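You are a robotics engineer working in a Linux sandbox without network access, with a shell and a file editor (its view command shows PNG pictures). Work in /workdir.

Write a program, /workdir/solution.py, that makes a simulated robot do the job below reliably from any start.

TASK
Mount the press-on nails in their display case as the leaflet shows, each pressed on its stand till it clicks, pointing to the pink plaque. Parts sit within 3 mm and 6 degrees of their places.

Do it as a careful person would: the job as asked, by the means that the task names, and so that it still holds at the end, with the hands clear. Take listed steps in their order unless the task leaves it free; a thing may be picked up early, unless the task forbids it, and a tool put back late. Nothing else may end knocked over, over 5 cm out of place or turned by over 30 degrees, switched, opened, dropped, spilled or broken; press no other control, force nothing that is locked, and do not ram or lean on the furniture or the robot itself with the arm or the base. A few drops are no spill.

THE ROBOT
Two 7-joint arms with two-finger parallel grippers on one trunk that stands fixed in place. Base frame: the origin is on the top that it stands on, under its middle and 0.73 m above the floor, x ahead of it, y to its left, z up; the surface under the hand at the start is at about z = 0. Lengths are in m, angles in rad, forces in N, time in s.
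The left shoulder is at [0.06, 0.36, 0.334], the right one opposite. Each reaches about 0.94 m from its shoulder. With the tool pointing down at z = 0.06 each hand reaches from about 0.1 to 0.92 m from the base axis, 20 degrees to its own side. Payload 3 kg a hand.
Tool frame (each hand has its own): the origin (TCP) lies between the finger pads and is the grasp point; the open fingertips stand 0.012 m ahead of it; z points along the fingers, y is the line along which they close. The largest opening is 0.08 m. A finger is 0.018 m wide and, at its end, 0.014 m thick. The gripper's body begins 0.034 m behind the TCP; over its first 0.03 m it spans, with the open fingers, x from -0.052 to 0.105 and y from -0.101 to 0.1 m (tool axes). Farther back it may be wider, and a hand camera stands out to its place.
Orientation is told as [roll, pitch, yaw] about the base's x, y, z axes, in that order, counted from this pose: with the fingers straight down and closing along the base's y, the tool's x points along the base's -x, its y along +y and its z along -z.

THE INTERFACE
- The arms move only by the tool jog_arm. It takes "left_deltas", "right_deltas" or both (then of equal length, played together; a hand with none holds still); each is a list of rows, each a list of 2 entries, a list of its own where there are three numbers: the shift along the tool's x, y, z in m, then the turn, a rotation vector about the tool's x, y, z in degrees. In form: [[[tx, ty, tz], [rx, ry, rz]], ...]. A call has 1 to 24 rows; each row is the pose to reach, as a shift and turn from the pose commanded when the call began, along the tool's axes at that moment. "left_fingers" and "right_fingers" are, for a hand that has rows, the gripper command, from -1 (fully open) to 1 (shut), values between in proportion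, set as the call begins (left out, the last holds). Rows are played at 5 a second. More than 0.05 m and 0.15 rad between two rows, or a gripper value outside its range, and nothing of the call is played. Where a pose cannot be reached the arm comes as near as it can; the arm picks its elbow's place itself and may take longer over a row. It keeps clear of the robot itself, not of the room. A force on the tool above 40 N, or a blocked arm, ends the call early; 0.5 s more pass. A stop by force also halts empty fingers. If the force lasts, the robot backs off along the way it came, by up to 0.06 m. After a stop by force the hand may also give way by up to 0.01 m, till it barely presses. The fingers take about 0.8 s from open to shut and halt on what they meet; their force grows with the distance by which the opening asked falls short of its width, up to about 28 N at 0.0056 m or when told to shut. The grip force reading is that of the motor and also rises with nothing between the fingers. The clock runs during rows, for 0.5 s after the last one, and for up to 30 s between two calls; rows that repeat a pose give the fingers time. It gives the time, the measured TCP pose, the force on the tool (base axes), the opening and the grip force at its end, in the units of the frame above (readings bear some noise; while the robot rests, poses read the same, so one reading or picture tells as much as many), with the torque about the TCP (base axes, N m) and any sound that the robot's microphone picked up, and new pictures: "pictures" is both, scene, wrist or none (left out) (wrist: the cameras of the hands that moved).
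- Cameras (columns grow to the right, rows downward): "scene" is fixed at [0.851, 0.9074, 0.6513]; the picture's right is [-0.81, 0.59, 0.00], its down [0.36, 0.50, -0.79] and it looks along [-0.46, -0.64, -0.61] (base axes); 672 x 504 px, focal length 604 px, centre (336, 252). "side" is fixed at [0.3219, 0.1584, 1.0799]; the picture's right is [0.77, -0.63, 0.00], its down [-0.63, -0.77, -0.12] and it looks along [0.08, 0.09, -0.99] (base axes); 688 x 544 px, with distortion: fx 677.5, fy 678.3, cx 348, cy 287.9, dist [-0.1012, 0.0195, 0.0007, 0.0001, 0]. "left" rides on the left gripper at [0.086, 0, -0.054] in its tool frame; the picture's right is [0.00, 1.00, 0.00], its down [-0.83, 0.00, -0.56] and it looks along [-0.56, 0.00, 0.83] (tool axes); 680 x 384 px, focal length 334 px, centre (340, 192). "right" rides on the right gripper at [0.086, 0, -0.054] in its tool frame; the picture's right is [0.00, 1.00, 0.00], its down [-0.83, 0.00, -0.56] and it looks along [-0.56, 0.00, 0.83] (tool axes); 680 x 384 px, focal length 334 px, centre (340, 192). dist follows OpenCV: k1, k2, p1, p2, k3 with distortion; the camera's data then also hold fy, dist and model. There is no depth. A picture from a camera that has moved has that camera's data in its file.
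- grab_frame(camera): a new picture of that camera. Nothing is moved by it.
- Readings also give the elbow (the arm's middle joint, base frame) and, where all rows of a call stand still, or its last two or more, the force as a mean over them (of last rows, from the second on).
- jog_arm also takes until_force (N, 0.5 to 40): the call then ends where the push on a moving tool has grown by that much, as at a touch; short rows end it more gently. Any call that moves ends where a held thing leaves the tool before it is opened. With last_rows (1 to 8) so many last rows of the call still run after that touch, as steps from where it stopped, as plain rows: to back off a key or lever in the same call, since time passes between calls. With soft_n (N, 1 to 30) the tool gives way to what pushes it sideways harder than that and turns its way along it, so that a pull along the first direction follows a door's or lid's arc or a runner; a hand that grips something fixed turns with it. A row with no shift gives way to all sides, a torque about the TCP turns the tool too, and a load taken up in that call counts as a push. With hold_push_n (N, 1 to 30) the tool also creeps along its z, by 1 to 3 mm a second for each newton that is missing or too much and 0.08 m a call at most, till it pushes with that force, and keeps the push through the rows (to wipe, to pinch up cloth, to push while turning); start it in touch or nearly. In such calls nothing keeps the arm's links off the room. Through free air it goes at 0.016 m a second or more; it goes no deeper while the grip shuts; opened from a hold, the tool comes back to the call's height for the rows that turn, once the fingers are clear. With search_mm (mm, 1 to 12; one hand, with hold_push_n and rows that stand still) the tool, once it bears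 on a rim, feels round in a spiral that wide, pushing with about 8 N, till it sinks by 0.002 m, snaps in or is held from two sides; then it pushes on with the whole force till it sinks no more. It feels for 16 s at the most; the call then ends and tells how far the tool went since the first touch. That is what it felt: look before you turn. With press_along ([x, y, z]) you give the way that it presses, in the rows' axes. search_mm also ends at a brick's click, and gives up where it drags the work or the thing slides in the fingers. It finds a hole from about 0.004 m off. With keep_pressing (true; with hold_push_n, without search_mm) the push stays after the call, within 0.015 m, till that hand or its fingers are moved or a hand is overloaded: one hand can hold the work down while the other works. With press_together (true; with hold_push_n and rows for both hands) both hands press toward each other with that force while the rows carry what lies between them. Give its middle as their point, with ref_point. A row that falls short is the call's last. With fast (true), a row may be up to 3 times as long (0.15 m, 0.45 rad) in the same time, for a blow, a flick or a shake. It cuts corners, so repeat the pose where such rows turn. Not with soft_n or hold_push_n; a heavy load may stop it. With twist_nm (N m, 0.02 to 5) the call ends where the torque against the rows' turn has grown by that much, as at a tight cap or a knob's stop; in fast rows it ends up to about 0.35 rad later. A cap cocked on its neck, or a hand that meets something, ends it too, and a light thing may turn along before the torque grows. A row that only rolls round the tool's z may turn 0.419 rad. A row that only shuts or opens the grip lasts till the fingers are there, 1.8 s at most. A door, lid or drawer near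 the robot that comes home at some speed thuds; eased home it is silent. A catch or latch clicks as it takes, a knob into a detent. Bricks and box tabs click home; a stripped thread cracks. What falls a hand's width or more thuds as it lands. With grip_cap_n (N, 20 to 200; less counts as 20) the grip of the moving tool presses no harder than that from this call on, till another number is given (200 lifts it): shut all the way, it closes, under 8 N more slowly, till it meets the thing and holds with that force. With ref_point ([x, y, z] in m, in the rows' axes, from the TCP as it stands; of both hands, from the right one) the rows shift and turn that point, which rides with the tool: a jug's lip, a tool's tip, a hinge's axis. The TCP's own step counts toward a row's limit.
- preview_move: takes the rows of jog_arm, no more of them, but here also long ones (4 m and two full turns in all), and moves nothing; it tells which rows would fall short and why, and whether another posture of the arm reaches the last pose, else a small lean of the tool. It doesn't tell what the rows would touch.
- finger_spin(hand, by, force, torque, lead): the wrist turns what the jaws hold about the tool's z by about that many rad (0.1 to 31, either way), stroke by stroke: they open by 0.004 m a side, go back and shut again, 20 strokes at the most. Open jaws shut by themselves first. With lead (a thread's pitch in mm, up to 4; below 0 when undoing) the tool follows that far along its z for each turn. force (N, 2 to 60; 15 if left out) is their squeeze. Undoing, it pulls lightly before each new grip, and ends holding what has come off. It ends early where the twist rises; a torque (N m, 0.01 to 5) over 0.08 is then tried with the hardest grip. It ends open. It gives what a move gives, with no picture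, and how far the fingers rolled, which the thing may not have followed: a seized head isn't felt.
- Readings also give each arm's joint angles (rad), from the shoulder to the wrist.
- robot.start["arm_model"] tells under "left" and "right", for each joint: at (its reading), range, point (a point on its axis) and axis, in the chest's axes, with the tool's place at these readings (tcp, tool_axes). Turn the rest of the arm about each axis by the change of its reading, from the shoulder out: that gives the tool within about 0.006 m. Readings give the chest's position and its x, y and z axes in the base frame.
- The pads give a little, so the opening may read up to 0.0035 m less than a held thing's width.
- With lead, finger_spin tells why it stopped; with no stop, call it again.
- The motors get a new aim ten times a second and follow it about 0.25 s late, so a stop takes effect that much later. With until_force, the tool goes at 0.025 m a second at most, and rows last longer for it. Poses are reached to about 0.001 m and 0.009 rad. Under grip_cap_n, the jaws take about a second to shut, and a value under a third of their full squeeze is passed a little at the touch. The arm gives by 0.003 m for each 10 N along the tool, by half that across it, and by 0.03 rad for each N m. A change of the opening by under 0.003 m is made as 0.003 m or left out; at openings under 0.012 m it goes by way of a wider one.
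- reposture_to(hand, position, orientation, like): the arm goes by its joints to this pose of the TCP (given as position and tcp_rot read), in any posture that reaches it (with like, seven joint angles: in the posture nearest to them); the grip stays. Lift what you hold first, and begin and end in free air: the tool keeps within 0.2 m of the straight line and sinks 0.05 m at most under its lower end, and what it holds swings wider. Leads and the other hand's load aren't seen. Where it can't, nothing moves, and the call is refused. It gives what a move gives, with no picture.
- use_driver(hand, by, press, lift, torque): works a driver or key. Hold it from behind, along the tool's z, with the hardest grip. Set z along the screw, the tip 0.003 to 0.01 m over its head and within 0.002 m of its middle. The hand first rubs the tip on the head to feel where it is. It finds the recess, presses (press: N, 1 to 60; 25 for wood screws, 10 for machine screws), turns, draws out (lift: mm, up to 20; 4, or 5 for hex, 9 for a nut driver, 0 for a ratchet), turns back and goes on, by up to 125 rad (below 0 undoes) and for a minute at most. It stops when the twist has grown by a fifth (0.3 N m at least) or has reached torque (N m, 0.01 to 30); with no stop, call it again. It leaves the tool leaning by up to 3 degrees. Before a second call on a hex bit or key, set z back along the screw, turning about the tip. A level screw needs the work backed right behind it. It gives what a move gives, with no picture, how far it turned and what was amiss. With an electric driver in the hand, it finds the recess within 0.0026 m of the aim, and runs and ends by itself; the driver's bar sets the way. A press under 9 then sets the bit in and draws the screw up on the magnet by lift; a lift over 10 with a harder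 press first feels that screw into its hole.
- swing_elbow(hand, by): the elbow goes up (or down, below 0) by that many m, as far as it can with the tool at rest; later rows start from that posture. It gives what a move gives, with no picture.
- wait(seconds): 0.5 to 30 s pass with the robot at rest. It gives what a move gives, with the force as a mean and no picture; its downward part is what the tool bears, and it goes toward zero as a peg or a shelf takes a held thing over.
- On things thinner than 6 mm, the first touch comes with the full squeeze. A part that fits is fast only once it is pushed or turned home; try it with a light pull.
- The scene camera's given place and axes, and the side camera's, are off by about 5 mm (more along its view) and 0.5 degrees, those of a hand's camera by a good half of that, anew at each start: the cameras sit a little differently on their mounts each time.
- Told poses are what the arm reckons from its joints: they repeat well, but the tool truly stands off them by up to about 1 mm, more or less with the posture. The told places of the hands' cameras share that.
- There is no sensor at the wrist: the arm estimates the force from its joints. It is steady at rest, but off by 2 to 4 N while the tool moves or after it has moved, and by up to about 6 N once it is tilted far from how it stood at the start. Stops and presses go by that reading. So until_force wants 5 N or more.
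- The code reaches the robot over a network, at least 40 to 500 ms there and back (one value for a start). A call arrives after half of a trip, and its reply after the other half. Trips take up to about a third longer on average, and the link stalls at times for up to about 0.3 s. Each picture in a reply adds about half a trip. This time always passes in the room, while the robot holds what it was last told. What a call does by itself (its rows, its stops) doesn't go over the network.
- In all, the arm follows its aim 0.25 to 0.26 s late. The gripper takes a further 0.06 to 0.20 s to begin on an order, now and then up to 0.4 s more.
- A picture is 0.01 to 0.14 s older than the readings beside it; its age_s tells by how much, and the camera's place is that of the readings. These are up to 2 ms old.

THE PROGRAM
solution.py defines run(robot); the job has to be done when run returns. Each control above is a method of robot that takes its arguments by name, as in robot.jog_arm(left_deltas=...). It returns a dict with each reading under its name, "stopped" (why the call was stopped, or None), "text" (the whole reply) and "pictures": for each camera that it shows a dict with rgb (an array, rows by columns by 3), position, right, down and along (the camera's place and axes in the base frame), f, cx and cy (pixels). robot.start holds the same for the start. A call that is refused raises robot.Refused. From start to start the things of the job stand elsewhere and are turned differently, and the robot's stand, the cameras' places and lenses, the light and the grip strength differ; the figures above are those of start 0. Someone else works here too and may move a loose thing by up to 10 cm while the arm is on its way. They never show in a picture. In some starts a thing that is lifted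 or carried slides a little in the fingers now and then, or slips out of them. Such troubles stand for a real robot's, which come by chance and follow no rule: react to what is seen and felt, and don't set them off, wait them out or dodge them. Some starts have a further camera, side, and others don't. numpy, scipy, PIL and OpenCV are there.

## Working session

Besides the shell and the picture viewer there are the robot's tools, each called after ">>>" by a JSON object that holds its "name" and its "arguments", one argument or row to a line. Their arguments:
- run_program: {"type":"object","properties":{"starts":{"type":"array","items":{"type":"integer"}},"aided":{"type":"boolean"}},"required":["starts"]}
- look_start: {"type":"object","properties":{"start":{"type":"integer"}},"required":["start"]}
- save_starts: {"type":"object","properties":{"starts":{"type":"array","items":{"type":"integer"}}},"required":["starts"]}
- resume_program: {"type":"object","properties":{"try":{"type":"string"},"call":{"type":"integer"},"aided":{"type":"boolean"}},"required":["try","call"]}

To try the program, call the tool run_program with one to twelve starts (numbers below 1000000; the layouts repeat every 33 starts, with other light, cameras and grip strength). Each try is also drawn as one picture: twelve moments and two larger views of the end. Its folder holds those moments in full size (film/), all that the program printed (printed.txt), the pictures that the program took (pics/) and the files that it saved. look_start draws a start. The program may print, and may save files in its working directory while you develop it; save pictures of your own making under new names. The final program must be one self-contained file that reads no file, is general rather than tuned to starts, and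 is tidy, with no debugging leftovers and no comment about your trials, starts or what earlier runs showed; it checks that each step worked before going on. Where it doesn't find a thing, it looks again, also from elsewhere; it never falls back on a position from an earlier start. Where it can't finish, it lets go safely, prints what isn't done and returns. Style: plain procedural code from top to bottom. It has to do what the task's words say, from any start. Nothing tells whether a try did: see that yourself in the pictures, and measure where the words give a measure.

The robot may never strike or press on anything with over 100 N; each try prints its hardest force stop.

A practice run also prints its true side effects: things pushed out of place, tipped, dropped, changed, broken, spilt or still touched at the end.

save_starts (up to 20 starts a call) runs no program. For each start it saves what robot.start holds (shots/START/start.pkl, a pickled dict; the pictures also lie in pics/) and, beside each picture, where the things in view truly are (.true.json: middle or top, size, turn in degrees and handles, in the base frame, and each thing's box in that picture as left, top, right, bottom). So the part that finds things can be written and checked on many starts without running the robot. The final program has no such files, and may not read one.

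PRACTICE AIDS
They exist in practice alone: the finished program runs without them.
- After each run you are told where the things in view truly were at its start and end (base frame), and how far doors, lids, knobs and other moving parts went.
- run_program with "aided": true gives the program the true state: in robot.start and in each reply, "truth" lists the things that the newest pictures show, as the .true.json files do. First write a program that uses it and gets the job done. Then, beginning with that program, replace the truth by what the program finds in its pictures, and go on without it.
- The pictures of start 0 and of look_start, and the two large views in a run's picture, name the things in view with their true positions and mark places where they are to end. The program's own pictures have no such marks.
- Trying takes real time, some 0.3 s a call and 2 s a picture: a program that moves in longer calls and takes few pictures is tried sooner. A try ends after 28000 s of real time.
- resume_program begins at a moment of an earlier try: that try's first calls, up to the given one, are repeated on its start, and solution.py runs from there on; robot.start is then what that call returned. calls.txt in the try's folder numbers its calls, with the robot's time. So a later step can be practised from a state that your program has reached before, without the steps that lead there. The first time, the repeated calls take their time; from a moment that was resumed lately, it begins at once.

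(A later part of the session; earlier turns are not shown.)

```bash
cd /workdir && cat src/g_job.py
```

```text
# ---------------------------------------------------------------- handling things

def grip(plan):
    """Close the fingers on a thing as planned; tells whether it lay where the plan has it."""
    name, hand, hold, things = plan["name"], plan["hand"], plan["hold"], state["things"]
    log("plan", name, hand, "cost %.1f" % plan["cost"], "lean %.2f" % math.asin((plan["pose"] @ hold)[2, 0]))
    things[name] = plan["pose"]
    learn_camera(hand)
    travel(hand, plan["joints"])
    set_fingers(hand, plan["opening"])
    views = [look(hand)]
    tool = confirm(name, views) @ hold
    if difference(tool, plan["pose"] @ hold) > 0.015:
        return False
    move(hand, at(z=0.06) @ tool, at(z=0.035 if name in (*STANDS, "cover") else 0.02) @ tool)
    pose = confirm(name, views + [look(hand)])
    if difference(pose @ hold, tool) > 0.008:
        return False
    tool = pose @ hold
    if name in NAILS and not is_on_rib(pose):
        move(hand, at(z=0.008) @ tool, step=0.005)
        if not touch_down(hand, 0.013):
            raise Trouble(f"there is nothing under the {name}")
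    else:
        move(hand, at(z=0.015) @ tool, tool, step=0.005, until_force=12)
        if name in NAILS:
            home_in(hand, tool, 0.0008, 0.00025)
    log("before grip", between(tool_of(hand), tool))
    set_fingers(hand, 0)
    log("after grip", between(tool_of(hand), tool), width_of(hand))
    if not -0.0045 < width_of(hand) - width_across(name) < 0.002:
        set_fingers(hand, plan["opening"])
        forget(name)
        raise Trouble(f"the fingers didn't get the {name}")
    return True


def pick(plan):
    """Take a thing up; tells whether it is in the hand."""
    name, hand, things = plan["name"], plan["hand"], state["things"]
    if not grip(plan):
        return False
    if name in NAILS and is_on_rib(things[name]):
        rib = inverse(things["rack"]) @ things[name]
        state["free ribs"].append(rib)
        state["rib way"] = rib[:3, 1]
    hold = inverse(things[name]) @ tool_of(hand)
    hold = hold @ at(y=inverse(hold)[1, 3])
    state["held"] = {"hand": hand, "name": name, "opening": plan["opening"], "hold": hold, "as taken": hold, "misses": 0}
    aim = state["aim"][hand]
    move(hand, at(z=0.012) @ aim, step=0.004)
    jog(hand, HOVER @ aim)
    return True


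def carry(goals):
    """Bring the held thing above the handiest of some goals, and give that goal."""
    held = state["held"]
    planes = obstacles(held["name"], goals[0], state["things"])
    cost, joints, goal = cheapest(held["hand"], goals, held["hold"], planes, held["opening"] - 0.002)
    log("carry cost %.1f" % cost)
    if joints is None:
        held["misses"] += 2
        raise Trouble(f"the place for the {held['name']} is out of reach")
    travel(held["hand"], joints)
    return goal


def let_go(hand):
    state["held"] = None
    set_fingers(hand, min(width_of(hand) + 0.008, 0.08))
    move(hand, at(z=0.02) @ state["aim"][hand], step=0.005)
    jog(hand, at(z=0.07) @ state["aim"][hand])


def table_goals(name, posture=None, turns=12):
    """Poses in which a thing can be left on the table."""
    posture = at(z=0.003 * (name in NAILS)) if posture is None else posture
    return [goal for spot in free_spots(name, 0.14 if name == "cover" else 0.07) for goal in turned(spot @ posture, turns)]


def set_down(goals):
    """Leave the held thing on the table, and look at it anew."""
    hand, name = state["held"]["hand"], state["held"]["name"]
    goal = carry(goals)
    tool = goal @ state["held"]["hold"]
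    move(hand, at(z=0.02) @ tool, until_force=12)
    touch_down(hand, 0.024 if is_upright(goal) else 0.02)
    state["things"][name] = goal
    state["held"] = None
    forget(name)
    let_go(hand)


def set_upright(name):
    """Turn a fallen stand or nail so far that it tips onto its foot or its rim when let go."""
    if name in STANDS:
        postures = [at(z=0.0055, pitch=0.42)]
    else:
        postures = [at(z=0.053, roll=way * 1.22) for way in (1, -1)]
    goals = [goal for posture in postures for goal in table_goals(name, posture)]
    plan = plan_transfer(name, goals, state["things"])
    if plan["cost"] > 9 and make_way(name, goals, plan["cost"]):
        return
    if pick(plan):
        state["held"]["misses"] = 2
        set_down(goals)


def slide(plan):
    """Slide the base or the rack over the table."""
    name, hand = plan["name"], plan["hand"]
    if grip(plan):
        change = plan["goal"] @ inverse(state["things"][name])
        before = tool_of(hand)
        aim = change @ state["aim"][hand]
        aim = pose_from((*aim[:2, 3], before[2, 3]), turn(2, yaw_of(change)) @ state["aim"][hand][:3, :3])
        jog(hand, aim, step=0.006, until_force=15)
        state["things"].update(moved_to(name, tool_of(hand) @ inverse(before) @ state["things"][name]))
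        let_go(hand)


def make_way(name, goals, cost):
    """Move the cover, the rack or the thing itself, if that makes its way to the goals easier; tells whether it did."""
    things, best, limit = state["things"], None, min(cost, 30)
    changes = [(name, table_goals(name, turns=1 if name in STANDS else 6))] if is_upright(things[name]) else []
    if name != "cover" and plan_transfer(name, goals, without(things, "cover"), limit - 1)["cost"] < limit:
        changes.insert(0, ("cover", table_goals("cover")))
    if name in NAILS and is_on_rib(things[name]) and state["free ribs"]:
        changes.insert(0, ("rack", small_shifts("rack")))
    for mover, poses in changes:
        handling, weight = 3 if mover in NAILS else 1, 1 if mover == name else 1 / 3
        for pose in poses:
            after = plan_transfer(name, goals, moved_to(mover, pose), limit - handling)["cost"] + handling
            if after < limit:
                plan = plan_transfer(mover, alike(mover, pose), things, (limit - after) / weight)
                if plan["cost"] < np.inf:
                    best, limit = plan, after + weight * plan["cost"]
    log("make way", name, "%.1f -> %.1f" % (cost, limit), best and best["name"])
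    if best is None:
        if cost == np.inf:
            raise Trouble(f"the {name} is out of reach")
        return False
    if best["name"] == "rack":
        slide(best)
    elif pick(best):
        set_down(alike(best["name"], best["goal"]))
    return True


def arrange_base():
    """Slide the empty base a little if that makes its holes much easier to reach."""
    def awkwardness(base, limit):
        things = {**without(state["things"], "cover", *STANDS), "base": base}
        things.update({name: base @ seat(index) for index, name in enumerate(STANDS)})
        total = 0
        for name in ("red", "green", "blue", "purple", "white"):
            goal = base @ place_of(name)
            planes = obstacles(name, goal, things)
            place_only = min(extra + reach(hand, goal @ hold, planes, opening - 0.002)[0]
                             for extra, hold, opening in holds(name, goal, planes) for hand in SIDE)
            total += min(plan_transfer(name, [goal], things, 7)["cost"], 7 + min(place_only, 20))
            if total > limit:
                break
        return total

    things = state["things"]
    best, limit = None, awkwardness(things["base"], np.inf) - 5
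    log("base awkwardness %.1f" % (limit + 5))
    for pose in small_shifts("base") if limit > 12 else []:
        after = awkwardness(pose, limit)
        if after < limit:
            plan = plan_transfer("base", [pose], things, 3 * (limit - after))
            if plan["cost"] < np.inf:
                best, limit = plan, after + plan["cost"] / 3
    log("base then %.1f" % limit, best is not None)
    if best:
        slide(best)
    state["base arranged"] = not best or difference(things["base"], best["goal"]) < 0.01


# ---------------------------------------------------------------- the job

def line_up(name, place):
    """Bring the held part just above its place; gives the place and the tool's pose for it."""
    held, things = state["held"], state["things"]
    hand = held["hand"]
    goal = carry(alike(name, things["base"] @ place))
    place, planned = inverse(things["base"]) @ goal, goal @ held["hold"]
    views = [look(hand)]
    check_hold(views[0])
    tool = confirm("base", views) @ place @ held["hold"]
    if difference(tool, planned) > 0.02:
        raise Trouble("the base or the hold isn't as planned")
    move(hand, at(z=0.07) @ tool, at(z=0.058 if name == "cover" else 0.025) @ tool, until_force=12)
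    views.append(look(hand))
    check_hold(views[1])
    tool = confirm("base", views) @ place @ held["hold"]
    if name == "cover":
        move(hand, at(z=0.055) @ tool, at(z=0.016) @ tool, step=0.005, until_force=8)
    move(hand, at(z=0.017) @ tool, at(z=0.0105) @ tool, step=0.004, until_force=8)
    home_in(hand, at(z=0.0105) @ tool, 0.0004, 0.0004)
    return place, tool


def sink_in(hand, tool):
    """Lower a stand into its hole or the cover over the insert; where it lands on the edge, try a little aside."""
    above = state["aim"][hand]
    for way in (None, 0, 3, 1.5, 4.5, 0.75, 3.75, 2.25, 5.25):
        if way is not None:
            aside = at(0.0011 * math.cos(way * math.pi / 3), 0.0011 * math.sin(way * math.pi / 3)) @ above
            move(hand, above, at(z=0.003) @ aside, aside, step=0.003)
        touch_down(hand, 0.0145, 5)
        log("lowered", way, between(tool_of(hand), tool))
        if tool_of(hand)[2, 3] < tool[2, 3] + 0.0032:
            return
    state["held"]["misses"] += 1
    raise Trouble(f"the {state['held']['name']} doesn't go in")


def press_on(hand, tool):
    """Press the held nail onto its stand, harder and harder, till it clicks; the arm's sideways give is made up for."""
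    touch_down(hand, 0.016, 5)
    touching = aim = state["aim"][hand]
    while not state["clicked"] and state["reading"][hand + "_wrist_force"][2] < 31 and aim[2, 3] > touching[2, 3] - 0.025:
        aim = at(*0.5 * (tool - tool_of(hand))[:2, 3], -0.0022) @ aim
        jog(hand, aim)
        log("press", between(tool_of(hand), tool), state["reading"][hand + "_wrist_force"], state["clicked"])
    jog(hand, pose_from(tool_of(hand)[:3, 3], touching[:3, :3]))
    if not state["clicked"]:
        state["held"]["misses"] += 2
        raise Trouble(f"the {state['held']['name']} nail didn't click")


def install(name, place):
    """Put the held part in its place."""
    hand = state["held"]["hand"]
    place, tool = line_up(name, place)
    state["clicked"] = False
    if name in NAILS:
        press_on(hand, tool)
    else:
        sink_in(hand, tool)
    state["placed"][name] = place
    let_go(hand)
    note("base", state["things"]["base"])
    views = [look(hand)]
    confirm("base", views)
    check_placed(name, views)
    state["inspected"] &= name != NAILS[-1]


def steps_left():
    """The leaflet's steps that aren't done: what each is called, the parts that would do, and their place."""
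    loose = [name for name in STANDS if name not in state["placed"]]
    return ([(f"stand in hole {index + 1}", loose, seat(index)) for index in range(5) if stand_in(index) is None]
            + [(name + " nail" * (name in NAILS), [name], place_of(name))
               for name in (*NAILS, "cover") if name not in state["placed"]])


def work_on(names, place):
    """Do the next thing that brings one of these parts to a place in the base."""
    things, held = state["things"], state["held"]
    goals = alike(names[0], things["base"] @ place)
    if held:
        if held["name"] in names and held["misses"] < 2:
            install(held["name"], place)
        else:
            set_down(table_goals(held["name"]))
        return
    fallen = [name for name in names if not is_upright(things[name])]
    if fallen:
        set_upright(fallen[0])
        return
    plan = {"cost": np.inf}
    for name in sorted(names, key=lambda name: apart(things[name], goals[0])):
        plan = min(plan, plan_transfer(name, goals, things, plan["cost"] - 0.5), key=lambda option: option["cost"])
    if plan["cost"] > 5 and make_way(plan.get("name", names[0]), goals, plan["cost"]):
        return
    pick(plan)


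def back_off():
    """Bring the hands up into free air."""
    for hand in SIDE:
        rise(hand, 0.16 if is_held("cover") else 0.12)


def begin(robot):
    """The hands start over the work, so the wall is on the side away from them."""
    side = 1 if robot.start["left_position"][1] + robot.start["right_position"][1] > 0 else -1
    state.update({"robot": robot, "reading": dict(robot.start), "near": "left" if side > 0 else "right",
                  "along": np.array([1, side, 0]) / math.sqrt(2), "inward": np.array([1, -side, 0]) / math.sqrt(2),
                  "things": {}, "last seen": {}, "home": {}, "placed": {}, "held": None, "clicked": False,
                  "free ribs": [], "base arranged": False, "inspected": True, "failed": [], "rng": np.random.default_rng(0),
                  "mount": {hand: CAMERA for hand in SIDE}, "calibrated": set(),
                  "table tint": {hand: np.float32([0.22, 0.03, 4.8]) for hand in SIDE}})
    state["aim"] = {hand: tool_of(hand) for hand in SIDE}


def finish():
    """Leave the hands empty and clear of everything."""
    try:
        back_off()
        if state["held"]:
            set_down(table_goals(state["held"]["name"]))
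    except Trouble as trouble:
        print(trouble)
    if state["held"]:
        hand = state["held"]["hand"]
        state["held"] = None
        while tool_of(hand)[2, 3] > 0.02 and not jog(hand, at(z=-0.03) @ state["aim"][hand], step=0.002, until_force=6)["stopped"]:
            pass
        set_fingers(hand, min(width_of(hand) + 0.008, 0.08))
    for hand in SIDE:
        rise(hand, 0.2)


def run(robot):
    begin(robot)
    for hand in SIDE:
        rise(hand, 0.34)
    effort = {}
    while steps_left():
        step, names, place = steps_left()[0]
        effort[step] = effort.get(step, 0) + 1
        if effort[step] > 30:
            break
        try:
            back_off()
            find_missing()
            if not state["base arranged"]:
                arrange_base()
            elif state["placed"] and not state["inspected"] and not state["held"]:
                inspect_base()
            else:
                work_on(names, place)
        except Trouble as trouble:
            print(f"{step}: {trouble}")
            log("TROUBLE", step, trouble)
            effort[step] += 9 if str(trouble).startswith("can't find") else 1
    finish()
    if steps_left():
        print("Not done: " + ", ".join(step for step, _, _ in steps_left()))
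```

```bash
cd /workdir && cat src/a_arm.py src/b_things.py
```

```text
"""Mounts the press-on nails in their display case: five stands, five nails, then the cover."""
import math

import cv2
import numpy as np
from scipy.sparse.csgraph import dijkstra
from scipy.spatial.transform import Rotation

state = {}


class Trouble(Exception):
    """A step didn't go as it should."""


# ---------------------------------------------------------------- poses, as 4 x 4 matrices

def turn(axis, angle):
    """Rotation matrices about a coordinate axis."""
    cos, sin = np.cos(angle), np.sin(angle)
    i, j = (axis + 1) % 3, (axis + 2) % 3
    matrix = np.zeros(np.shape(angle) + (3, 3))
    matrix[..., axis, axis] = 1
    matrix[..., i, i] = matrix[..., j, j] = cos
    matrix[..., j, i] = sin
    matrix[..., i, j] = -sin
    return matrix


def pose_from(place, axes):
    pose = np.eye(4)
    pose[:3, :3], pose[:3, 3] = axes, place
    return pose


def at(x=0.0, y=0.0, z=0.0, yaw=0.0, pitch=0.0, roll=0.0):
    return pose_from((x, y, z), turn(2, yaw) @ turn(1, pitch) @ turn(0, roll))


def nudge(change):
    """The pose for a shift and a rotation vector."""
    return pose_from(change[:3], Rotation.from_rotvec(change[3:]).as_matrix())


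def between(start, end):
    """The shift and rotation vector from one pose to another, in the axes of the first."""
    change = inverse(start) @ end
    return np.r_[change[:3, 3], Rotation.from_matrix(change[:3, :3]).as_rotvec()]


def inverse(pose):
    return pose_from(-pose[:3, 3] @ pose[:3, :3], pose[:3, :3].T)


def placed(pose, points):
    return np.asarray(points) @ pose[:3, :3].T + pose[:3, 3]


def yaw_of(pose):
    return math.atan2(pose[1, 0], pose[0, 0])


def apart(first, second):
    """The distance between two poses, seen from above."""
    return np.linalg.norm(first[:2, 3] - second[:2, 3])


def difference(first, second):
    """How far one pose is from another; a turn counts as the shift of a point 0.05 m away."""
    return np.linalg.norm(between(first, second) * (1, 1, 1, 0.05, 0.05, 0.05))


def turned(pose, count):
    """A pose at several turns about the upright line through it."""
    return [pose_from(pose[:3, 3], turn(2, yaw) @ pose[:3, :3]) for yaw in np.linspace(0, 2 * math.pi, count, endpoint=False)]


def wrap(angle):
    return (angle + math.pi) % (2 * math.pi) - math.pi


# ---------------------------------------------------------------- the robot

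SIDE = {"left": 1, "right": -1}
OTHER = {"left": "right", "right": "left"}
LOW = np.array([-2.862, -1.728, -2.862, 0.105, -2.862, -0.576, -3.648])
HIGH = np.array([2.862, 1.728, 2.862, 3.037, 2.862, 3.124, 2.077])
UPPER_ARM = np.array([0.0825, 0, 0.316])
FOREARM = np.array([-0.0825, 0, 0.384])
WRIST = np.array([-0.088, 0, 0.2072])
DOWNWARD = at(pitch=math.pi)
CAMERA = at(0.0864, 0, -0.0538, pitch=-0.597) @ at(yaw=math.pi / 2)

# Balls that fill an arm: link, place in the link's axes, radius.
ARM_BALLS = np.array(
    [[0, 0, 0.07, 0, 0.06], [0, 0, -0.07, 0, 0.06], [0, 0, 0, -0.08, 0.06], [1, 0, 0, 0.08, 0.065],
     [1, 0, 0, 0.16, 0.058], [2, -0.065, 0, -0.08, 0.058], [2, 0, 0.05, 0, 0.06], [2, 0, -0.05, 0, 0.06],
     [3, -0.05, 0, 0.06, 0.06], [3, -0.0825, 0, 0.12, 0.058], [3, -0.0825, 0, 0.18, 0.058],
     [4, 0, 0.06, -0.15, 0.04], [4, 0, 0.085, -0.08, 0.035], [4, 0, 0.08, 0, 0.05], [4, 0, 0, 0, 0.052],
     [5, -0.045, 0, 0, 0.048], [5, -0.088, 0, -0.035, 0.048], [5, -0.088, 0, 0.02, 0.048],
     [6, 0, 0, -0.125, 0.046], [6, 0, 0.06, -0.125, 0.032], [6, -0.034, 0, -0.052, 0.02],
     [6, -0.034, 0, -0.075, 0.02], [6, 0.05, 0, -0.09, 0.022], [6, 0.09, 0, -0.06, 0.025]]
    + [[6, 0, y, -0.072, 0.03] for y in np.linspace(-0.07, 0.07, 5)]
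    + [[6, 0, y, -0.052, 0.018] for y in np.linspace(-0.083, 0.083, 7)])
# Balls that fill the arms' feet and the mast between them: place, radius.
TRUNK_BALLS = np.array(
    [[x, 0.36 * side, z, radius] for side in (1, -1) for x, z, radius in
     ((0.06, 0.03, 0.075), (0.06, 0.09, 0.068), (0.06, 0.16, 0.06), (0.06, 0.22, 0.06), (-0.02, 0.04, 0.09))]
    + [[0.02 - 0.2 * z, 0, z, 0.015] for z in np.arange(0.1, 1.1, 0.035)])


def shoulder(hand):
    return np.array([0.06, 0.36 * SIDE[hand], 0.334])


def link_frames(hand, joints):
    """Origin and axes of the seven links; the last is the tool."""
    axes = [np.eye(3)]
    for i in range(7):
        angle = joints[..., i]
        axes.append(axes[-1] @ (turn(1, angle) if i % 2 else turn(2, -SIDE[hand] * angle)))
    root = shoulder(hand) + 0 * axes[1][..., 0]
    elbow = root + axes[3] @ UPPER_ARM
    wrist = elbow + axes[4] @ FOREARM
    return list(zip([root, root, elbow, elbow, wrist, wrist, wrist + axes[6] @ WRIST], axes[1:]))


def postures(hand, tool):
    """The joint angles that give this tool pose, for many angles of the last joint."""
    sign = -SIDE[hand]
    q7 = np.arange(LOW[6] + 0.03, HIGH[6], 0.05)
    sixth = tool[:3, :3] @ turn(2, -sign * q7)
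    span = tool[:3, 3] - sixth @ WRIST - shoulder(hand)
    a, b = np.linalg.norm(UPPER_ARM), np.linalg.norm(FOREARM)
    bend = math.atan2(UPPER_ARM[0], UPPER_ARM[2]) - math.atan2(FOREARM[0], FOREARM[2])
    with np.errstate(invalid="ignore"):
        q4 = bend + np.arccos(((span ** 2).sum(1) - a * a - b * b) / (2 * a * b))
        span4 = turn(1, -q4) @ UPPER_ARM + FOREARM
        span6 = np.einsum("nij,ni->nj", sixth, span)
        twist = np.arcsin(-span6[:, 1] / span4[:, 0])
    found = []
    for q5 in (twist, math.pi - twist):
        q6 = np.arctan2(span4[:, 0] * np.cos(q5), span4[:, 2]) - np.arctan2(span6[:, 0], span6[:, 2])
        third = sixth @ turn(1, -q6) @ turn(2, -q5) @ turn(1, -q4)
        for s in (1, -1):
            q1 = np.arctan2(s * third[:, 1, 2], s * third[:, 0, 2])
            q2 = s * np.arccos(np.clip(third[:, 2, 2], -1, 1))
            q3 = np.arctan2(s * third[:, 2, 1], -s * third[:, 2, 0])
            found.append(np.stack([sign * q1, q2, sign * q3, q4, sign * q5, q6, q7], 1))
    middle = (LOW + HIGH) / 2
    joints = middle + wrap(np.concatenate(found) - middle)
    return joints[((joints > LOW) & (joints < HIGH)).all(1)]


def arm_balls(hand, joints):
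    """Where the arm's balls are; the left arm mirrors the right one up to the hand."""
    centres = []
    for link, (origin, axes) in enumerate(link_frames(hand, joints)):
        own = ARM_BALLS[ARM_BALLS[:, 0] == link, 1:4] * (1, 1 if link == 6 else -SIDE[hand], 1)
        centres.append(origin[..., None, :] + own @ axes.swapaxes(-1, -2))
    return np.concatenate(centres, -2)


def gaps(centres, radii, others, other_radii):
    """For each posture, the smallest gap between two sets of balls."""
    squares = ((centres ** 2).sum(-1)[..., None] + (others ** 2).sum(-1)[..., None, :]
               - 2 * centres @ others.swapaxes(-1, -2))
    return (np.sqrt(np.abs(squares)) - radii[:, None] - other_radii).min((-1, -2))


def own_gap(hand, joints, other_joints):
    """For each posture, how far the arm stays from the rest of the robot."""
    centres, radii = arm_balls(hand, joints), ARM_BALLS[:, 4]
    others = np.vstack([TRUNK_BALLS[:, :3], arm_balls(OTHER[hand], other_joints)])
    return np.minimum(gaps(centres[:, 4:], radii[4:], others, np.r_[TRUNK_BALLS[:, 3], radii]),
                      gaps(centres[:, 13:], radii[13:], centres[:, :5], radii[:5]))


def joints_of(hand):
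    return np.array(state["reading"][hand + "_joint angles"])


def tool_of(hand):
    roll, pitch, yaw = state["reading"][hand + "_tcp_rot"]
    return at(*state["reading"][hand + "_position"], yaw, pitch, roll) @ DOWNWARD


def width_of(hand):
    return state["reading"][hand + "_width"]


# ---------------------------------------------------------------- the things

NAILS = ("red", "blue", "white", "purple", "green")  # as in the leaflet, from the left behind the plaque
STANDS = tuple(f"stand {number}" for number in range(5))
TABLE_EDGE, WALL = -0.29, 0.56
PITCH = 0.038
PLINTH = 0.014
ON_RIB = 0.0302
LYING = at(z=0.0107, pitch=1.8)


def box(length, width, bottom, top, y=0.0):
    """Points along the long edges of a box."""
    return np.array([[x, y + side * width / 2, z] for x in np.linspace(-length / 2, length / 2, 9)
                     for side in (-1, 1) for z in (bottom, top)])


def rings(*profile, x=0.0):
    """Points on circles round an upright axis, each given by radius and height."""
    return np.array([[x + radius * math.cos(angle), radius * math.sin(angle), z] for radius, z in profile
                     for angle in np.arange(0, 2 * math.pi, math.pi / 12)])


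def part(tint, points, wall=0.0):
    """A convex piece of a shape. A flat one tops a wall this high, or is the mouth of a hole if below 0."""
    return tint, points, wall


def shell(tint, width, stations=slice(None)):
    """The two halves of a nail, which arches over its x and points along its -y."""
    outline = ((0.0148, 0.42), (0.0125, 0.75), (0.009, 0.95), (0.003, 1), (-0.003, 0.94), (-0.0075, 0.77),
               (-0.011, 0.56), (-0.015, 0.17))
    half = np.array([[out * width / 2, y, top - 0.0064 * out ** 1.6 - 4.8 * y ** 2]
                     for y, share in outline[stations] for out in np.linspace(0, share, 4) for top in (0.003, 0.0039)])
    return [part(tint, half), part(tint, half * (-1, 1, 1))]


def finger_pads(width):
    corners = ((0.0091, -0.0054), (0.0089, 0.0092), (0.0057, 0.012))
    pad = np.array([[way * x, width / 2 + y, z] for x, z in corners
                    for way, back in ((1, 0.0093), (-1, 0.0081)) for y in (0.0002, back)])
    return [part("dark", pad), part("dark", pad * (1, -1, 1))]


# Each shape lists its parts from the bottom up.
SHAPES = {
    "leaflet": [part("pale", box(0.42, 0.193, 0, 0)),
                part("pale", np.vstack([box(0.42, 0.193, 0, 0), box(0.42, 0.04, 0.265, 0.265, 0.0765)]))],
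    "base": [part("dark", box(0.2255, 0.0695, PLINTH, PLINTH), PLINTH),
             part("plaque", box(0.101, 0.007, PLINTH, PLINTH, -0.0307), PLINTH),
             part("white", box(0.2032, 0.0472, 0.021, 0.021), 0.007)]
    + [part("dark", rings((0.0112, 0.021), x=index * PITCH), -0.007) for index in range(-2, 3)],
    "rack": [part("wood", box(0.124, 0.16, 0.01, 0.01), 0.003)],
    "cover": [part("cover", box(0.21, 0.054, 0, 0.068))],
    "stand": [part("gold", rings((0.011, 0.0011), (0.011, 0.0075))),
              part("gold", rings((0.006, 0.0075), (0.006, 0.0295), (0.0025, 0.033))),
              part("gold", rings((0.0024, 0.033), (0.0024, 0.043))),
              part("white", rings((0.0026, 0.043), (0.0026, 0.0444), (0.0012, 0.047)))],
    "red": shell("red", 0.0177),
    "blue": shell("blue", 0.0149),
    "white": shell("pale", 0.0161),
    "purple": shell("purple", 0.0149, slice(6)) + shell("pale", 0.0149, slice(5, None)),
    "green": shell("green", 0.0137)}
COVER_RIM = ([part("rim", box(0.2102, 0.003, 0, 0.0027, side * 0.0257)) for side in (1, -1)]
             + [part("rim", box(0.003, 0.0544, 0, 0.0027) + (side * 0.1036, 0, 0)) for side in (1, -1)])


def shape_of(name):
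    return SHAPES[name.split()[0]]


def points_of(name):
    return np.vstack([points for _, points, _ in shape_of(name)])


def is_upright(pose):
    return pose[2, 2] > 0.9


def seat(index):
    """Where a stand belongs, in the base's axes."""
    return at((index - 2) * PITCH, 0, PLINTH)


MAST_FOOT = rings((0.042, 0), (0.042, 0.09))
MAST_PLATE = box(0.184, 0.052, 0.09, 0.104) - (0.018, 0, 0)


def room_point(along, inward, height=0.0):
    """A point given along the wall and toward it."""
    return along * state["along"] + inward * state["inward"] + (0, 0, height)


def bounds(points, yaw=0.0, lean=0.0):
    """Six planes that bound some points and all below them; the one in front may lean back."""
    normals = np.array([[1, 0, 0], [-1, 0, 0], [0, 1, 0], [0, -1, 0], [0, 0, 1], [0, -math.cos(lean), math.sin(lean)]])
    normals = normals @ turn(2, yaw).T
    return np.c_[normals, (points @ normals.T).max(0)]


def solids(things):
    """Everything that an arm has to keep clear of."""
    wall = pose_from(room_point(0.3, WALL), np.c_[state["along"], state["inward"], (0, 0, 1)])
    blocks = [box(3, 1, 0, 2, 0.5), box(3, 0.22, 0, 0.13)]
    if "leaflet" not in things:
        blocks += [box(0.8, 0.55, 0, 0.27) + (0.15, 0, 0), box(3, 3, 0, 0.085)]
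    shelf = np.array([[*-state["inward"], 0.13 - WALL]] * 3 + [[0, 0, -1, -0.71]] * 3)
    found = [shelf, bounds(MAST_FOOT), bounds(MAST_PLATE)] + [bounds(placed(wall, block), yaw_of(wall)) for block in blocks]
    for name, pose in things.items():
        points, yaw = points_of(name), yaw_of(pose)
        if name in STANDS and is_upright(pose):
            points, yaw = points[np.linalg.norm(points[:, :2], axis=1) < 0.007], yaw_of(things.get("base", pose))
        found.append(bounds(placed(pose, points), yaw, 0.52 if name == "leaflet" else 0.0))
    return np.array(found)


def without(things, *names):
    return {name: pose for name, pose in things.items() if name not in names}


def distance_to(planes, points):
    """How far each point is from the nearest of these solids."""
    over = points @ planes[..., :3].reshape(-1, 3).T - planes[..., 3].ravel()
    return over.reshape(points.shape[:-1] + planes.shape[:2]).max(-1).min(-1)


def floor_under(point, planes):
    """The height of what lies below a point."""
    heights = np.arange(0, point[2], 0.0005)
    return heights[distance_to(planes, np.outer(heights, (0, 0, 1)) + point * (1, 1, 0)) <= 0].max(initial=0)


def place_of(name):
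    """Where a nail or the cover belongs, in the base's axes."""
    return at(z=PLINTH) if name == "cover" else seat(NAILS.index(name)) @ at(0, -0.0018, 0.044)
```

```bash
cd /workdir && cat src/c_plan.py src/d_move.py
```

```text
# ---------------------------------------------------------------- choosing postures

HOVER = at(z=0.09)
HAND_BALLS = ARM_BALLS[ARM_BALLS[:, 0] == 6, 1:]


def finger_balls(opening):
    return np.array([[0, side * (opening / 2 + out), z, radius] for side in (1, -1)
                     for out, z, radius in ((0.007, 0.004, 0.008), (0.013, -0.018, 0.012))])


def ball_gap(tools, balls, planes):
    """How far some balls that ride with the tool stay from these solids, over all the poses."""
    return min((distance_to(planes, placed(tool, balls[:, :3])) - balls[:, 3]).min() for tool in tools)


def room_gap(hand, joints, planes):
    """For each posture, how far the arm stays from the room."""
    centres = arm_balls(hand, joints)[:, 3:]
    return (np.minimum(distance_to(planes, centres), centres[..., 2]) - ARM_BALLS[3:, 4]).min(1)


def rest_posture(hand):
    """Folded out of the other arm's way."""
    if hand == state["near"]:
        return np.array([-1.3, -0.1, 0, 2.3, 0, 0.95, -0.8])
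    return np.array([0.15, -0.95, 0, 2.85, 0, 1.25, -0.6])


def usable_postures(hand, tool, planes, least_slack=0.14, least_gap=0.028):
    """The postures that can be used for a tool pose, and how awkward each is."""
    joints = postures(hand, tool)
    slack = np.minimum(joints - LOW, HIGH - joints).min(1)
    usable = (np.abs(joints[:, 2]) < 1.5) & (slack > least_slack)
    if not usable.any():
        return joints[usable], slack[usable]
    joints, slack = joints[usable], slack[usable]
    own = own_gap(hand, joints, rest_posture(OTHER[hand]))
    room = room_gap(hand, joints, planes)
    cost = (4 * np.maximum(0.25 - slack, 0) + 40 * np.maximum(0.05 - own, 0) + 60 * np.maximum(0.015 - room, 0)
            + 0.5 * np.maximum(np.abs(joints[:, 4]) - 0.8, 0) + 0.3 * np.abs(joints[:, 2])
            + 3 * np.maximum(0.8 - joints[:, 3], 0))
    cost += 4 * sum(other == hand and apart(pose, tool) < 0.015 and np.trace(pose[:3, :3].T @ tool[:3, :3]) > 2.99
                    for other, pose in state["failed"])
    usable = (own > least_gap) & (room > 0.003)
    return joints[usable], cost[usable]


def reach(hand, tool, planes, opening):
    """The cost of working at a pose, and the posture from which to go down to it."""
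    way = [at(z=rise) @ tool for rise in (0, 0.03, 0.06)]
    fingers = ball_gap(way, finger_balls(opening), planes)
    if fingers < 0.0005 or ball_gap(way, HAND_BALLS, planes) < 0.003:
        return np.inf, None
    low, low_cost = usable_postures(hand, tool, planes, 0.05, 0.023)
    high, high_cost = usable_postures(hand, HOVER @ tool, planes) if len(low) else (low, low_cost)
    if not len(high):
        return np.inf, None
    change = np.abs(low[:, None] - high).max(-1)
    cost = low_cost[:, None] + 0.5 * high_cost + 2 * np.maximum(change - 0.3, 0)
    return cost.min() + 60 * max(0.008 - fingers, 0), high[cost.min(0).argmin()]


def finger_drop(tool):
    """How far the fingertips reach below the tool's origin."""
    return -(finger_pads(0)[0][1] * (1, 0, 1) @ tool[2, :3]).min()


def width_across(name):
    """The width of a thing where it is gripped."""
    return 2 * points_of(name)[:, 0].max() if name in NAILS else {"cover": 0.054, "base": 0.0695, "rack": 0.004}.get(name, 0.012)


def holds(name, pose, planes):
    """The ways to hold a thing as it rests: what each costs, the tool's pose in the thing's axes, the opening before."""
    lengthwise, spare, leans = pose[:3, 0], 0.022, (0, 0.25, -0.2)
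    if name in NAILS:
        grips, lengthwise, spare = [(0, at(0, 0.002, -0.003))], pose[:3, 1], 0.008
        leans = (0, 0.15, -0.15, 0.3, -0.3, 0.45, -0.42, 0.6)
    elif name in STANDS and is_upright(pose):
        grips, leans = [(0, at(z=0.021)), (2, at(z=0.027))], (0, 0.25, -0.25, 0.5, -0.45, 0.75, 1)
    elif name in STANDS:
        grips, lengthwise, leans = [(0, at(z=0.0225))], pose[:3, 2], (-0.42, -0.3, -0.15, 0, 0.3, 0.6)
    elif name == "cover":
        grips = [(30 * abs(x), at(x, 0, 0.052)) for x in (0, -0.03, 0.03, -0.06, 0.06, -0.09, 0.09)]
        leans += (0.5, -0.45, 0.75, 1)
    elif name == "base":
        grips = [(10 * abs(x), at(x, 0, 0.009)) for x in (0, -0.05, 0.05, -0.09, 0.09)]
    else:
        grips, spare = [(0, rib @ at(z=-0.007)) for rib in state["free ribs"]], 0.011
        lengthwise = pose[:3, :3] @ state["rib way"]
    found, opening = [], min(width_across(name) + spare, 0.08)
    itself = bounds(placed(pose, points_of(name)), yaw_of(pose))[None]
    for extra, grip in grips:
        point = (pose @ grip)[:3, 3]
        for yaw in math.atan2(lengthwise[1], lengthwise[0]) + np.array([0, math.pi]):
            floor = max(floor_under(placed(at(*point, yaw), (0, side * opening / 2, 0)), planes) for side in (1, -1))
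            for lean in leans:
                tool = at(*point, yaw, lean) @ DOWNWARD @ at(z=-0.004)
                tool[2, 3] = max(tool[2, 3], floor + finger_drop(tool) + 0.001)
                if name != "cover" or ball_gap([tool], HAND_BALLS, itself) > 0.003:
                    found.append((extra + 3 * abs(lean), inverse(pose) @ tool, opening))
    return found


def alike(name, pose):
    """The poses in which a thing is just as it is in this one."""
    return turned(pose, 24 if name in STANDS and is_upright(pose) else 2 if name == "cover" else 1)


def cheapest(hand, poses, hold, planes, opening):
    """Of some poses of a held thing, the handiest: its cost, the posture above it and the pose."""
    return min(((*reach(hand, pose @ hold, planes, opening), pose) for pose in poses), key=lambda option: option[0])


def obstacles(name, goal, things):
    """The solids for a hand that takes a thing to a goal: neither the thing nor the stand that it goes on."""
    return solids({other: pose for other, pose in things.items()
                   if other != name and (other not in STANDS or name not in NAILS or apart(pose, goal) > 0.005)})


def plan_transfer(name, goals, things, limit=np.inf):
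    """The handiest way to take a thing to one of some goals, if there is one that costs less than the limit."""
    planes = obstacles(name, goals[0], things)
    later = obstacles(name, goals[0], without(things, *riders(name)))
    ways = holds(name, things[name], planes)
    if len(alike(name, things[name])) > 1:
        ways = [way for way in ways if way[1][0, 0] < 0]
    options = [(extra + 0.6 * (hand != state["near"]), hand, hold, opening) for hand in SIDE for extra, hold, opening in ways]
    best = {"cost": np.inf}
    for extra, hand, hold, opening in sorted(options, key=lambda option: option[0]):
        if extra + 0.3 > min(best["cost"], limit):
            break
        pick, joints, pose = cheapest(hand, alike(name, things[name]), hold, planes, opening)
        if extra + pick < min(best["cost"], limit):
            put, _, goal = cheapest(hand, goals, hold, later, opening - 0.002)
            if extra + pick + put < min(best["cost"], limit):
                best = {"cost": extra + pick + put, "name": name, "hand": hand, "hold": hold, "opening": opening,
                        "joints": joints, "pose": pose, "goal": goal}
    return best


def free_spots(name, room):
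    """Places on the table this far from everything else: near the thing, near the base and between the arms."""
    things = state["things"]
    spots = np.array([room_point(along, inward, 0.005) for along in np.arange(0.05, 0.85, 0.04)
                      for inward in np.arange(TABLE_EDGE + 0.14, 0.32, 0.04)])
    feet = np.linalg.norm(spots[:, None, :2] - TRUNK_BALLS[[0, 5, 10], :2], axis=-1).min(1)
    lack = np.maximum(room - distance_to(solids(without(things, name)), spots), 0) + np.maximum(0.3 - feet, 0) / 2
    found = []
    for middle in (things[name][:3, 3], things["base"][:3, 3], (0.4, 0, 0), (0.4, 0, 0)):
        spot = spots[(10 * lack + np.linalg.norm(spots - middle, axis=1)).argmin()]
        found.append(at(*spot[:2]))
        lack[np.linalg.norm(spots - spot, axis=1) < 0.09] = np.inf
    return found


def riders(name):
    """The nails that go with a thing when it is slid."""
    things = state["things"]
    return [nail for nail in NAILS if name == "rack" and nail in things and is_on_rib(things[nail])]


def moved_to(name, pose):
    """The things as they would be with one of them elsewhere."""
    things = state["things"]
    return {**things, **{other: pose @ inverse(things[name]) @ things[other] for other in [name] + riders(name)}}


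def is_on_rib(pose):
    rack = state["things"].get("rack")
    return rack is not None and apart(pose, rack) < 0.085 and abs(pose[2, 3] - ON_RIB) < 0.005


def small_shifts(name):
    """Poses to which the base or the rack can be slid while staying close to where it was found."""
    home, things = state["home"][name], state["things"]
    others = solids(without(things, name, *riders("rack")))
    rim = points_of(name) * (1, 1, 0) + (0, 0, 0.005)
    poses = [at(0.04 * math.cos(way), 0.04 * math.sin(way)) @ home @ at(yaw=yaw)
             for yaw in (0, 0.22, -0.22, 0.42, -0.42) for way in np.arange(0, 6.2, math.pi / 4)]
    poses += [home @ at(yaw=yaw) for yaw in (0.42, -0.42)]

    def gap(pose):
        points = placed(pose, rim)
        feet = np.linalg.norm(points[:, None, :2] - TRUNK_BALLS[:10, :2], axis=-1) - TRUNK_BALLS[:10, 3]
        return min(distance_to(others, points).min(), feet.min())

    needed = min(0.008, gap(things[name]) - 0.001)
    return [pose for pose in poses
            if all(gap(things[name] @ nudge(share * between(things[name], pose))) > needed for share in (0.35, 0.7, 1))]


# ---------------------------------------------------------------- moving

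def act(control, **arguments):
    """Call a control and keep track of the readings and of what is in the hand."""
    reply = getattr(state["robot"], control)(**arguments)
    state["reading"].update(reply)
    state["clicked"] |= "snap" in str(reply.get("heard"))
    held = state["held"]
    if held:
        state["things"][held["name"]] = tool_of(held["hand"]) @ inverse(held["hold"])
        if "left the tool" in (reply.get("stopped") or "") or width_of(held["hand"]) < 0.002:
            state["held"] = None
            state["aim"][held["hand"]] = tool_of(held["hand"])
            forget(held["name"])
            raise Trouble(f"the {held['name']} slipped out of the fingers")
    return reply


def is_held(name):
    return bool(state["held"]) and state["held"]["name"] == name


def forget(name):
    """A thing is no longer where it was."""
    if name in state["things"]:
        state["last seen"][name] = state["things"].pop(name)
    state["placed"].pop(name, None)
    state["inspected"] = False


def carried_balls(hand):
    """Balls that fill the fingers and what they hold, in the tool's axes."""
    balls, held = finger_balls(width_of(hand)), state["held"]
    if not held or held["hand"] != hand:
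        return balls
    low, high = points_of(held["name"]).min(0), points_of(held["name"]).max(0)
    middles = (low + high) / 2 + np.outer(np.linspace(-0.4, 0.4, 5), (high[0] - low[0], 0, 0))
    return np.vstack([balls, np.insert(placed(inverse(held["hold"]), middles), 3, math.hypot(*(high - low)[1:]) / 2, 1)])


def route(hand, goal):
    """Postures that lead to the goal clear of everything, by straight joint moves."""
    start, rng, held = joints_of(hand), state["rng"], state["held"]
    planes, carried = solids(without(state["things"], held and held["name"])), carried_balls(hand)

    def spare(joints):
        tips, axes = link_frames(hand, joints)[6]
        load = distance_to(planes, tips[:, None] + carried[:, :3] @ axes.swapaxes(1, 2)) - carried[:, 3]
        room = np.minimum(room_gap(hand, joints, planes), load.min(1))
        return np.minimum(own_gap(hand, joints, joints_of(OTHER[hand])) - 0.04, room - 0.025)

    ends = np.array([start, goal])
    tight = np.minimum(spare(ends), 0) - 0.002
    edge = min(TABLE_EDGE + 0.08, *link_frames(hand, ends)[6][0] @ state["inward"]) - 0.01 if held else -9

    def is_clear(a, b):
        joints = np.linspace(a, b, int(np.abs(b - a).max() / 0.04) + 2)
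        needed = np.minimum((tight + 0.04 * np.abs(joints[:, None] - ends).max(-1)).min(1), 0)
        tips = link_frames(hand, joints)[6][0]
        astray = np.linalg.norm(tips - np.linspace(tips[0], tips[-1], len(tips)), axis=1).max()
        return (astray < 0.17 and tips[:, 2].min() > tips[[0, -1], 2].min() - 0.035
                and (tips @ state["inward"]).min() > edge and (spare(joints) >= needed).all())

    if is_clear(start, goal):
        return [goal]
    for spread in (0.15, 0.3, 0.6, 1.0):
        via = start + rng.uniform(-0.2, 1.2, (1500, 1)).clip(0, 1) * (goal - start) + rng.normal(0, spread, (1500, 7))
        via[::2, [2, 4]] *= 0.3
        via[::2, 5] = math.pi - via[::2, 1] - via[::2, 3]
        via = via[((via > LOW + 0.05) & (via < HIGH - 0.05)).all(1)]
        nodes = np.vstack([ends, via[(spare(via) > 0.005) & (link_frames(hand, via)[6][0][:, 2] > 0.11)][:90]])
        tips, axes = link_frames(hand, nodes)[6]
        cost = np.linalg.norm(nodes[:, None] - nodes, axis=-1) + 2 + axes[:, 2, 2] + 3 * tips[:, 2]
        checked = set()
        for _ in range(400):
            before = dijkstra(cost, indices=0, return_predecessors=True)[1]
            if before[1] < 0:
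                break
            chain = [1]
            while chain[0]:
                chain.insert(0, before[chain[0]])
            for a, b in zip(chain, chain[1:]):
                if (a, b) not in checked and not is_clear(nodes[a], nodes[b]):
                    cost[a, b] = cost[b, a] = 0
                    break
                checked.add((a, b))
            else:
                return list(nodes[chain[1:]])
    state["failed"].append((hand, pose_from(*link_frames(hand, goal)[6])))
    raise Trouble(f"there is no clear way for the {hand} arm")


def travel(hand, goal):
    """Take the arm through free air into a posture, once the other arm is folded away."""
    other = OTHER[hand]
    if np.abs(joints_of(other) - rest_posture(other)).max() > 0.3:
        follow_route(other, rest_posture(other))
    follow_route(hand, goal)


def follow_route(hand, goal):
    """A leg that the robot refuses is gone in halves."""
    legs = route(hand, goal)
    while legs:
        tool = pose_from(*link_frames(hand, legs[0])[6])
        try:
            reply = act("reposture_to", hand=hand, position=tool[:3, 3].tolist(), like=legs[0].tolist(),
                        orientation=Rotation.from_matrix((tool @ DOWNWARD)[:3, :3]).as_euler("xyz").tolist())
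        except state["robot"].Refused:
            if np.abs(legs[0] - joints_of(hand)).max() > 0.4 and len(legs) < 12:
                legs.insert(0, (legs[0] + joints_of(hand)) / 2)
            else:
                move(hand, tool)
                legs.pop(0)
            continue
        state["aim"][hand] = tool_of(hand) if reply["stopped"] else tool
        if reply["stopped"]:
            raise Trouble(f"the {hand} arm was stopped on its way: {reply['stopped']}")
        legs.pop(0)


def jog(hand, *poses, step=0.02, opening=None, **options):
    """Lead the tool straight through some poses and let it come to rest, or stop where the options say."""
    aim = state["aim"][hand]
    rows = []
    for start, end in zip((aim,) + poses, poses):
        change = between(start, end)
        count = int(max(np.linalg.norm(change[:3]) / step, np.linalg.norm(change[3:]) / 0.1)) + 1
        rows += [between(aim, start @ nudge(change * (row + 1) / count)) for row in range(count)]
    rows = [[row[:3].tolist(), np.degrees(row[3:]).tolist()] for row in rows + rows[-1:]]
    if opening is not None:
        options[hand + "_fingers"] = float(np.clip(1 - opening / 0.04, -1, 1))
    reply = act("jog_arm", **{hand + "_deltas": rows}, **options)
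    state["aim"][hand] = tool_of(hand) if reply["stopped"] or "out of reach" in reply["text"] else poses[-1]
    return reply


def move(hand, *poses, **options):
    """Jog through free air, and make sure of getting there."""
    reply = jog(hand, *poses, **options)
    if difference(tool_of(hand), poses[-1]) > 0.004:
        state["failed"].append((hand, poses[-1]))
        raise Trouble(f"the {hand} hand fell short: {reply['stopped'] or 'out of reach'}")


def touch_down(hand, depth, force=6):
    """Sink slowly till the tool meets something, by this depth at most; tells whether it did."""
    goal = at(z=-depth) @ state["aim"][hand]
    reply = jog(hand, goal, step=max(0.0015, depth / 22), until_force=force)
    if "out of reach" in reply["text"] and not reply["stopped"] and difference(tool_of(hand), goal) > 0.007:
        state["failed"].append((hand, goal))
        raise Trouble(f"the {hand} hand can't get low enough")
    return bool(reply["stopped"])


def set_fingers(hand, opening):
    jog(hand, state["aim"][hand], opening=opening)


def rise(hand, height):
    """Go straight up till the tool is at least this high."""
    if tool_of(hand)[2, 3] < height - 0.005:
        jog(hand, at(z=height - state["aim"][hand][2, 3]) @ state["aim"][hand])


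def home_in(hand, pose, along, across):
    """The joints stick, so go up and come down again till the tool is this close to a pose, along the fingers and across."""
    for _ in range(6):
        off = between(tool_of(hand), pose)
        if abs(off[1]) < across and math.hypot(off[0], off[2] / 2) < along:
            return
        aim = state["aim"][hand] @ nudge(0.8 * off)
        move(hand, at(z=0.006) @ aim, aim, step=0.003)
```

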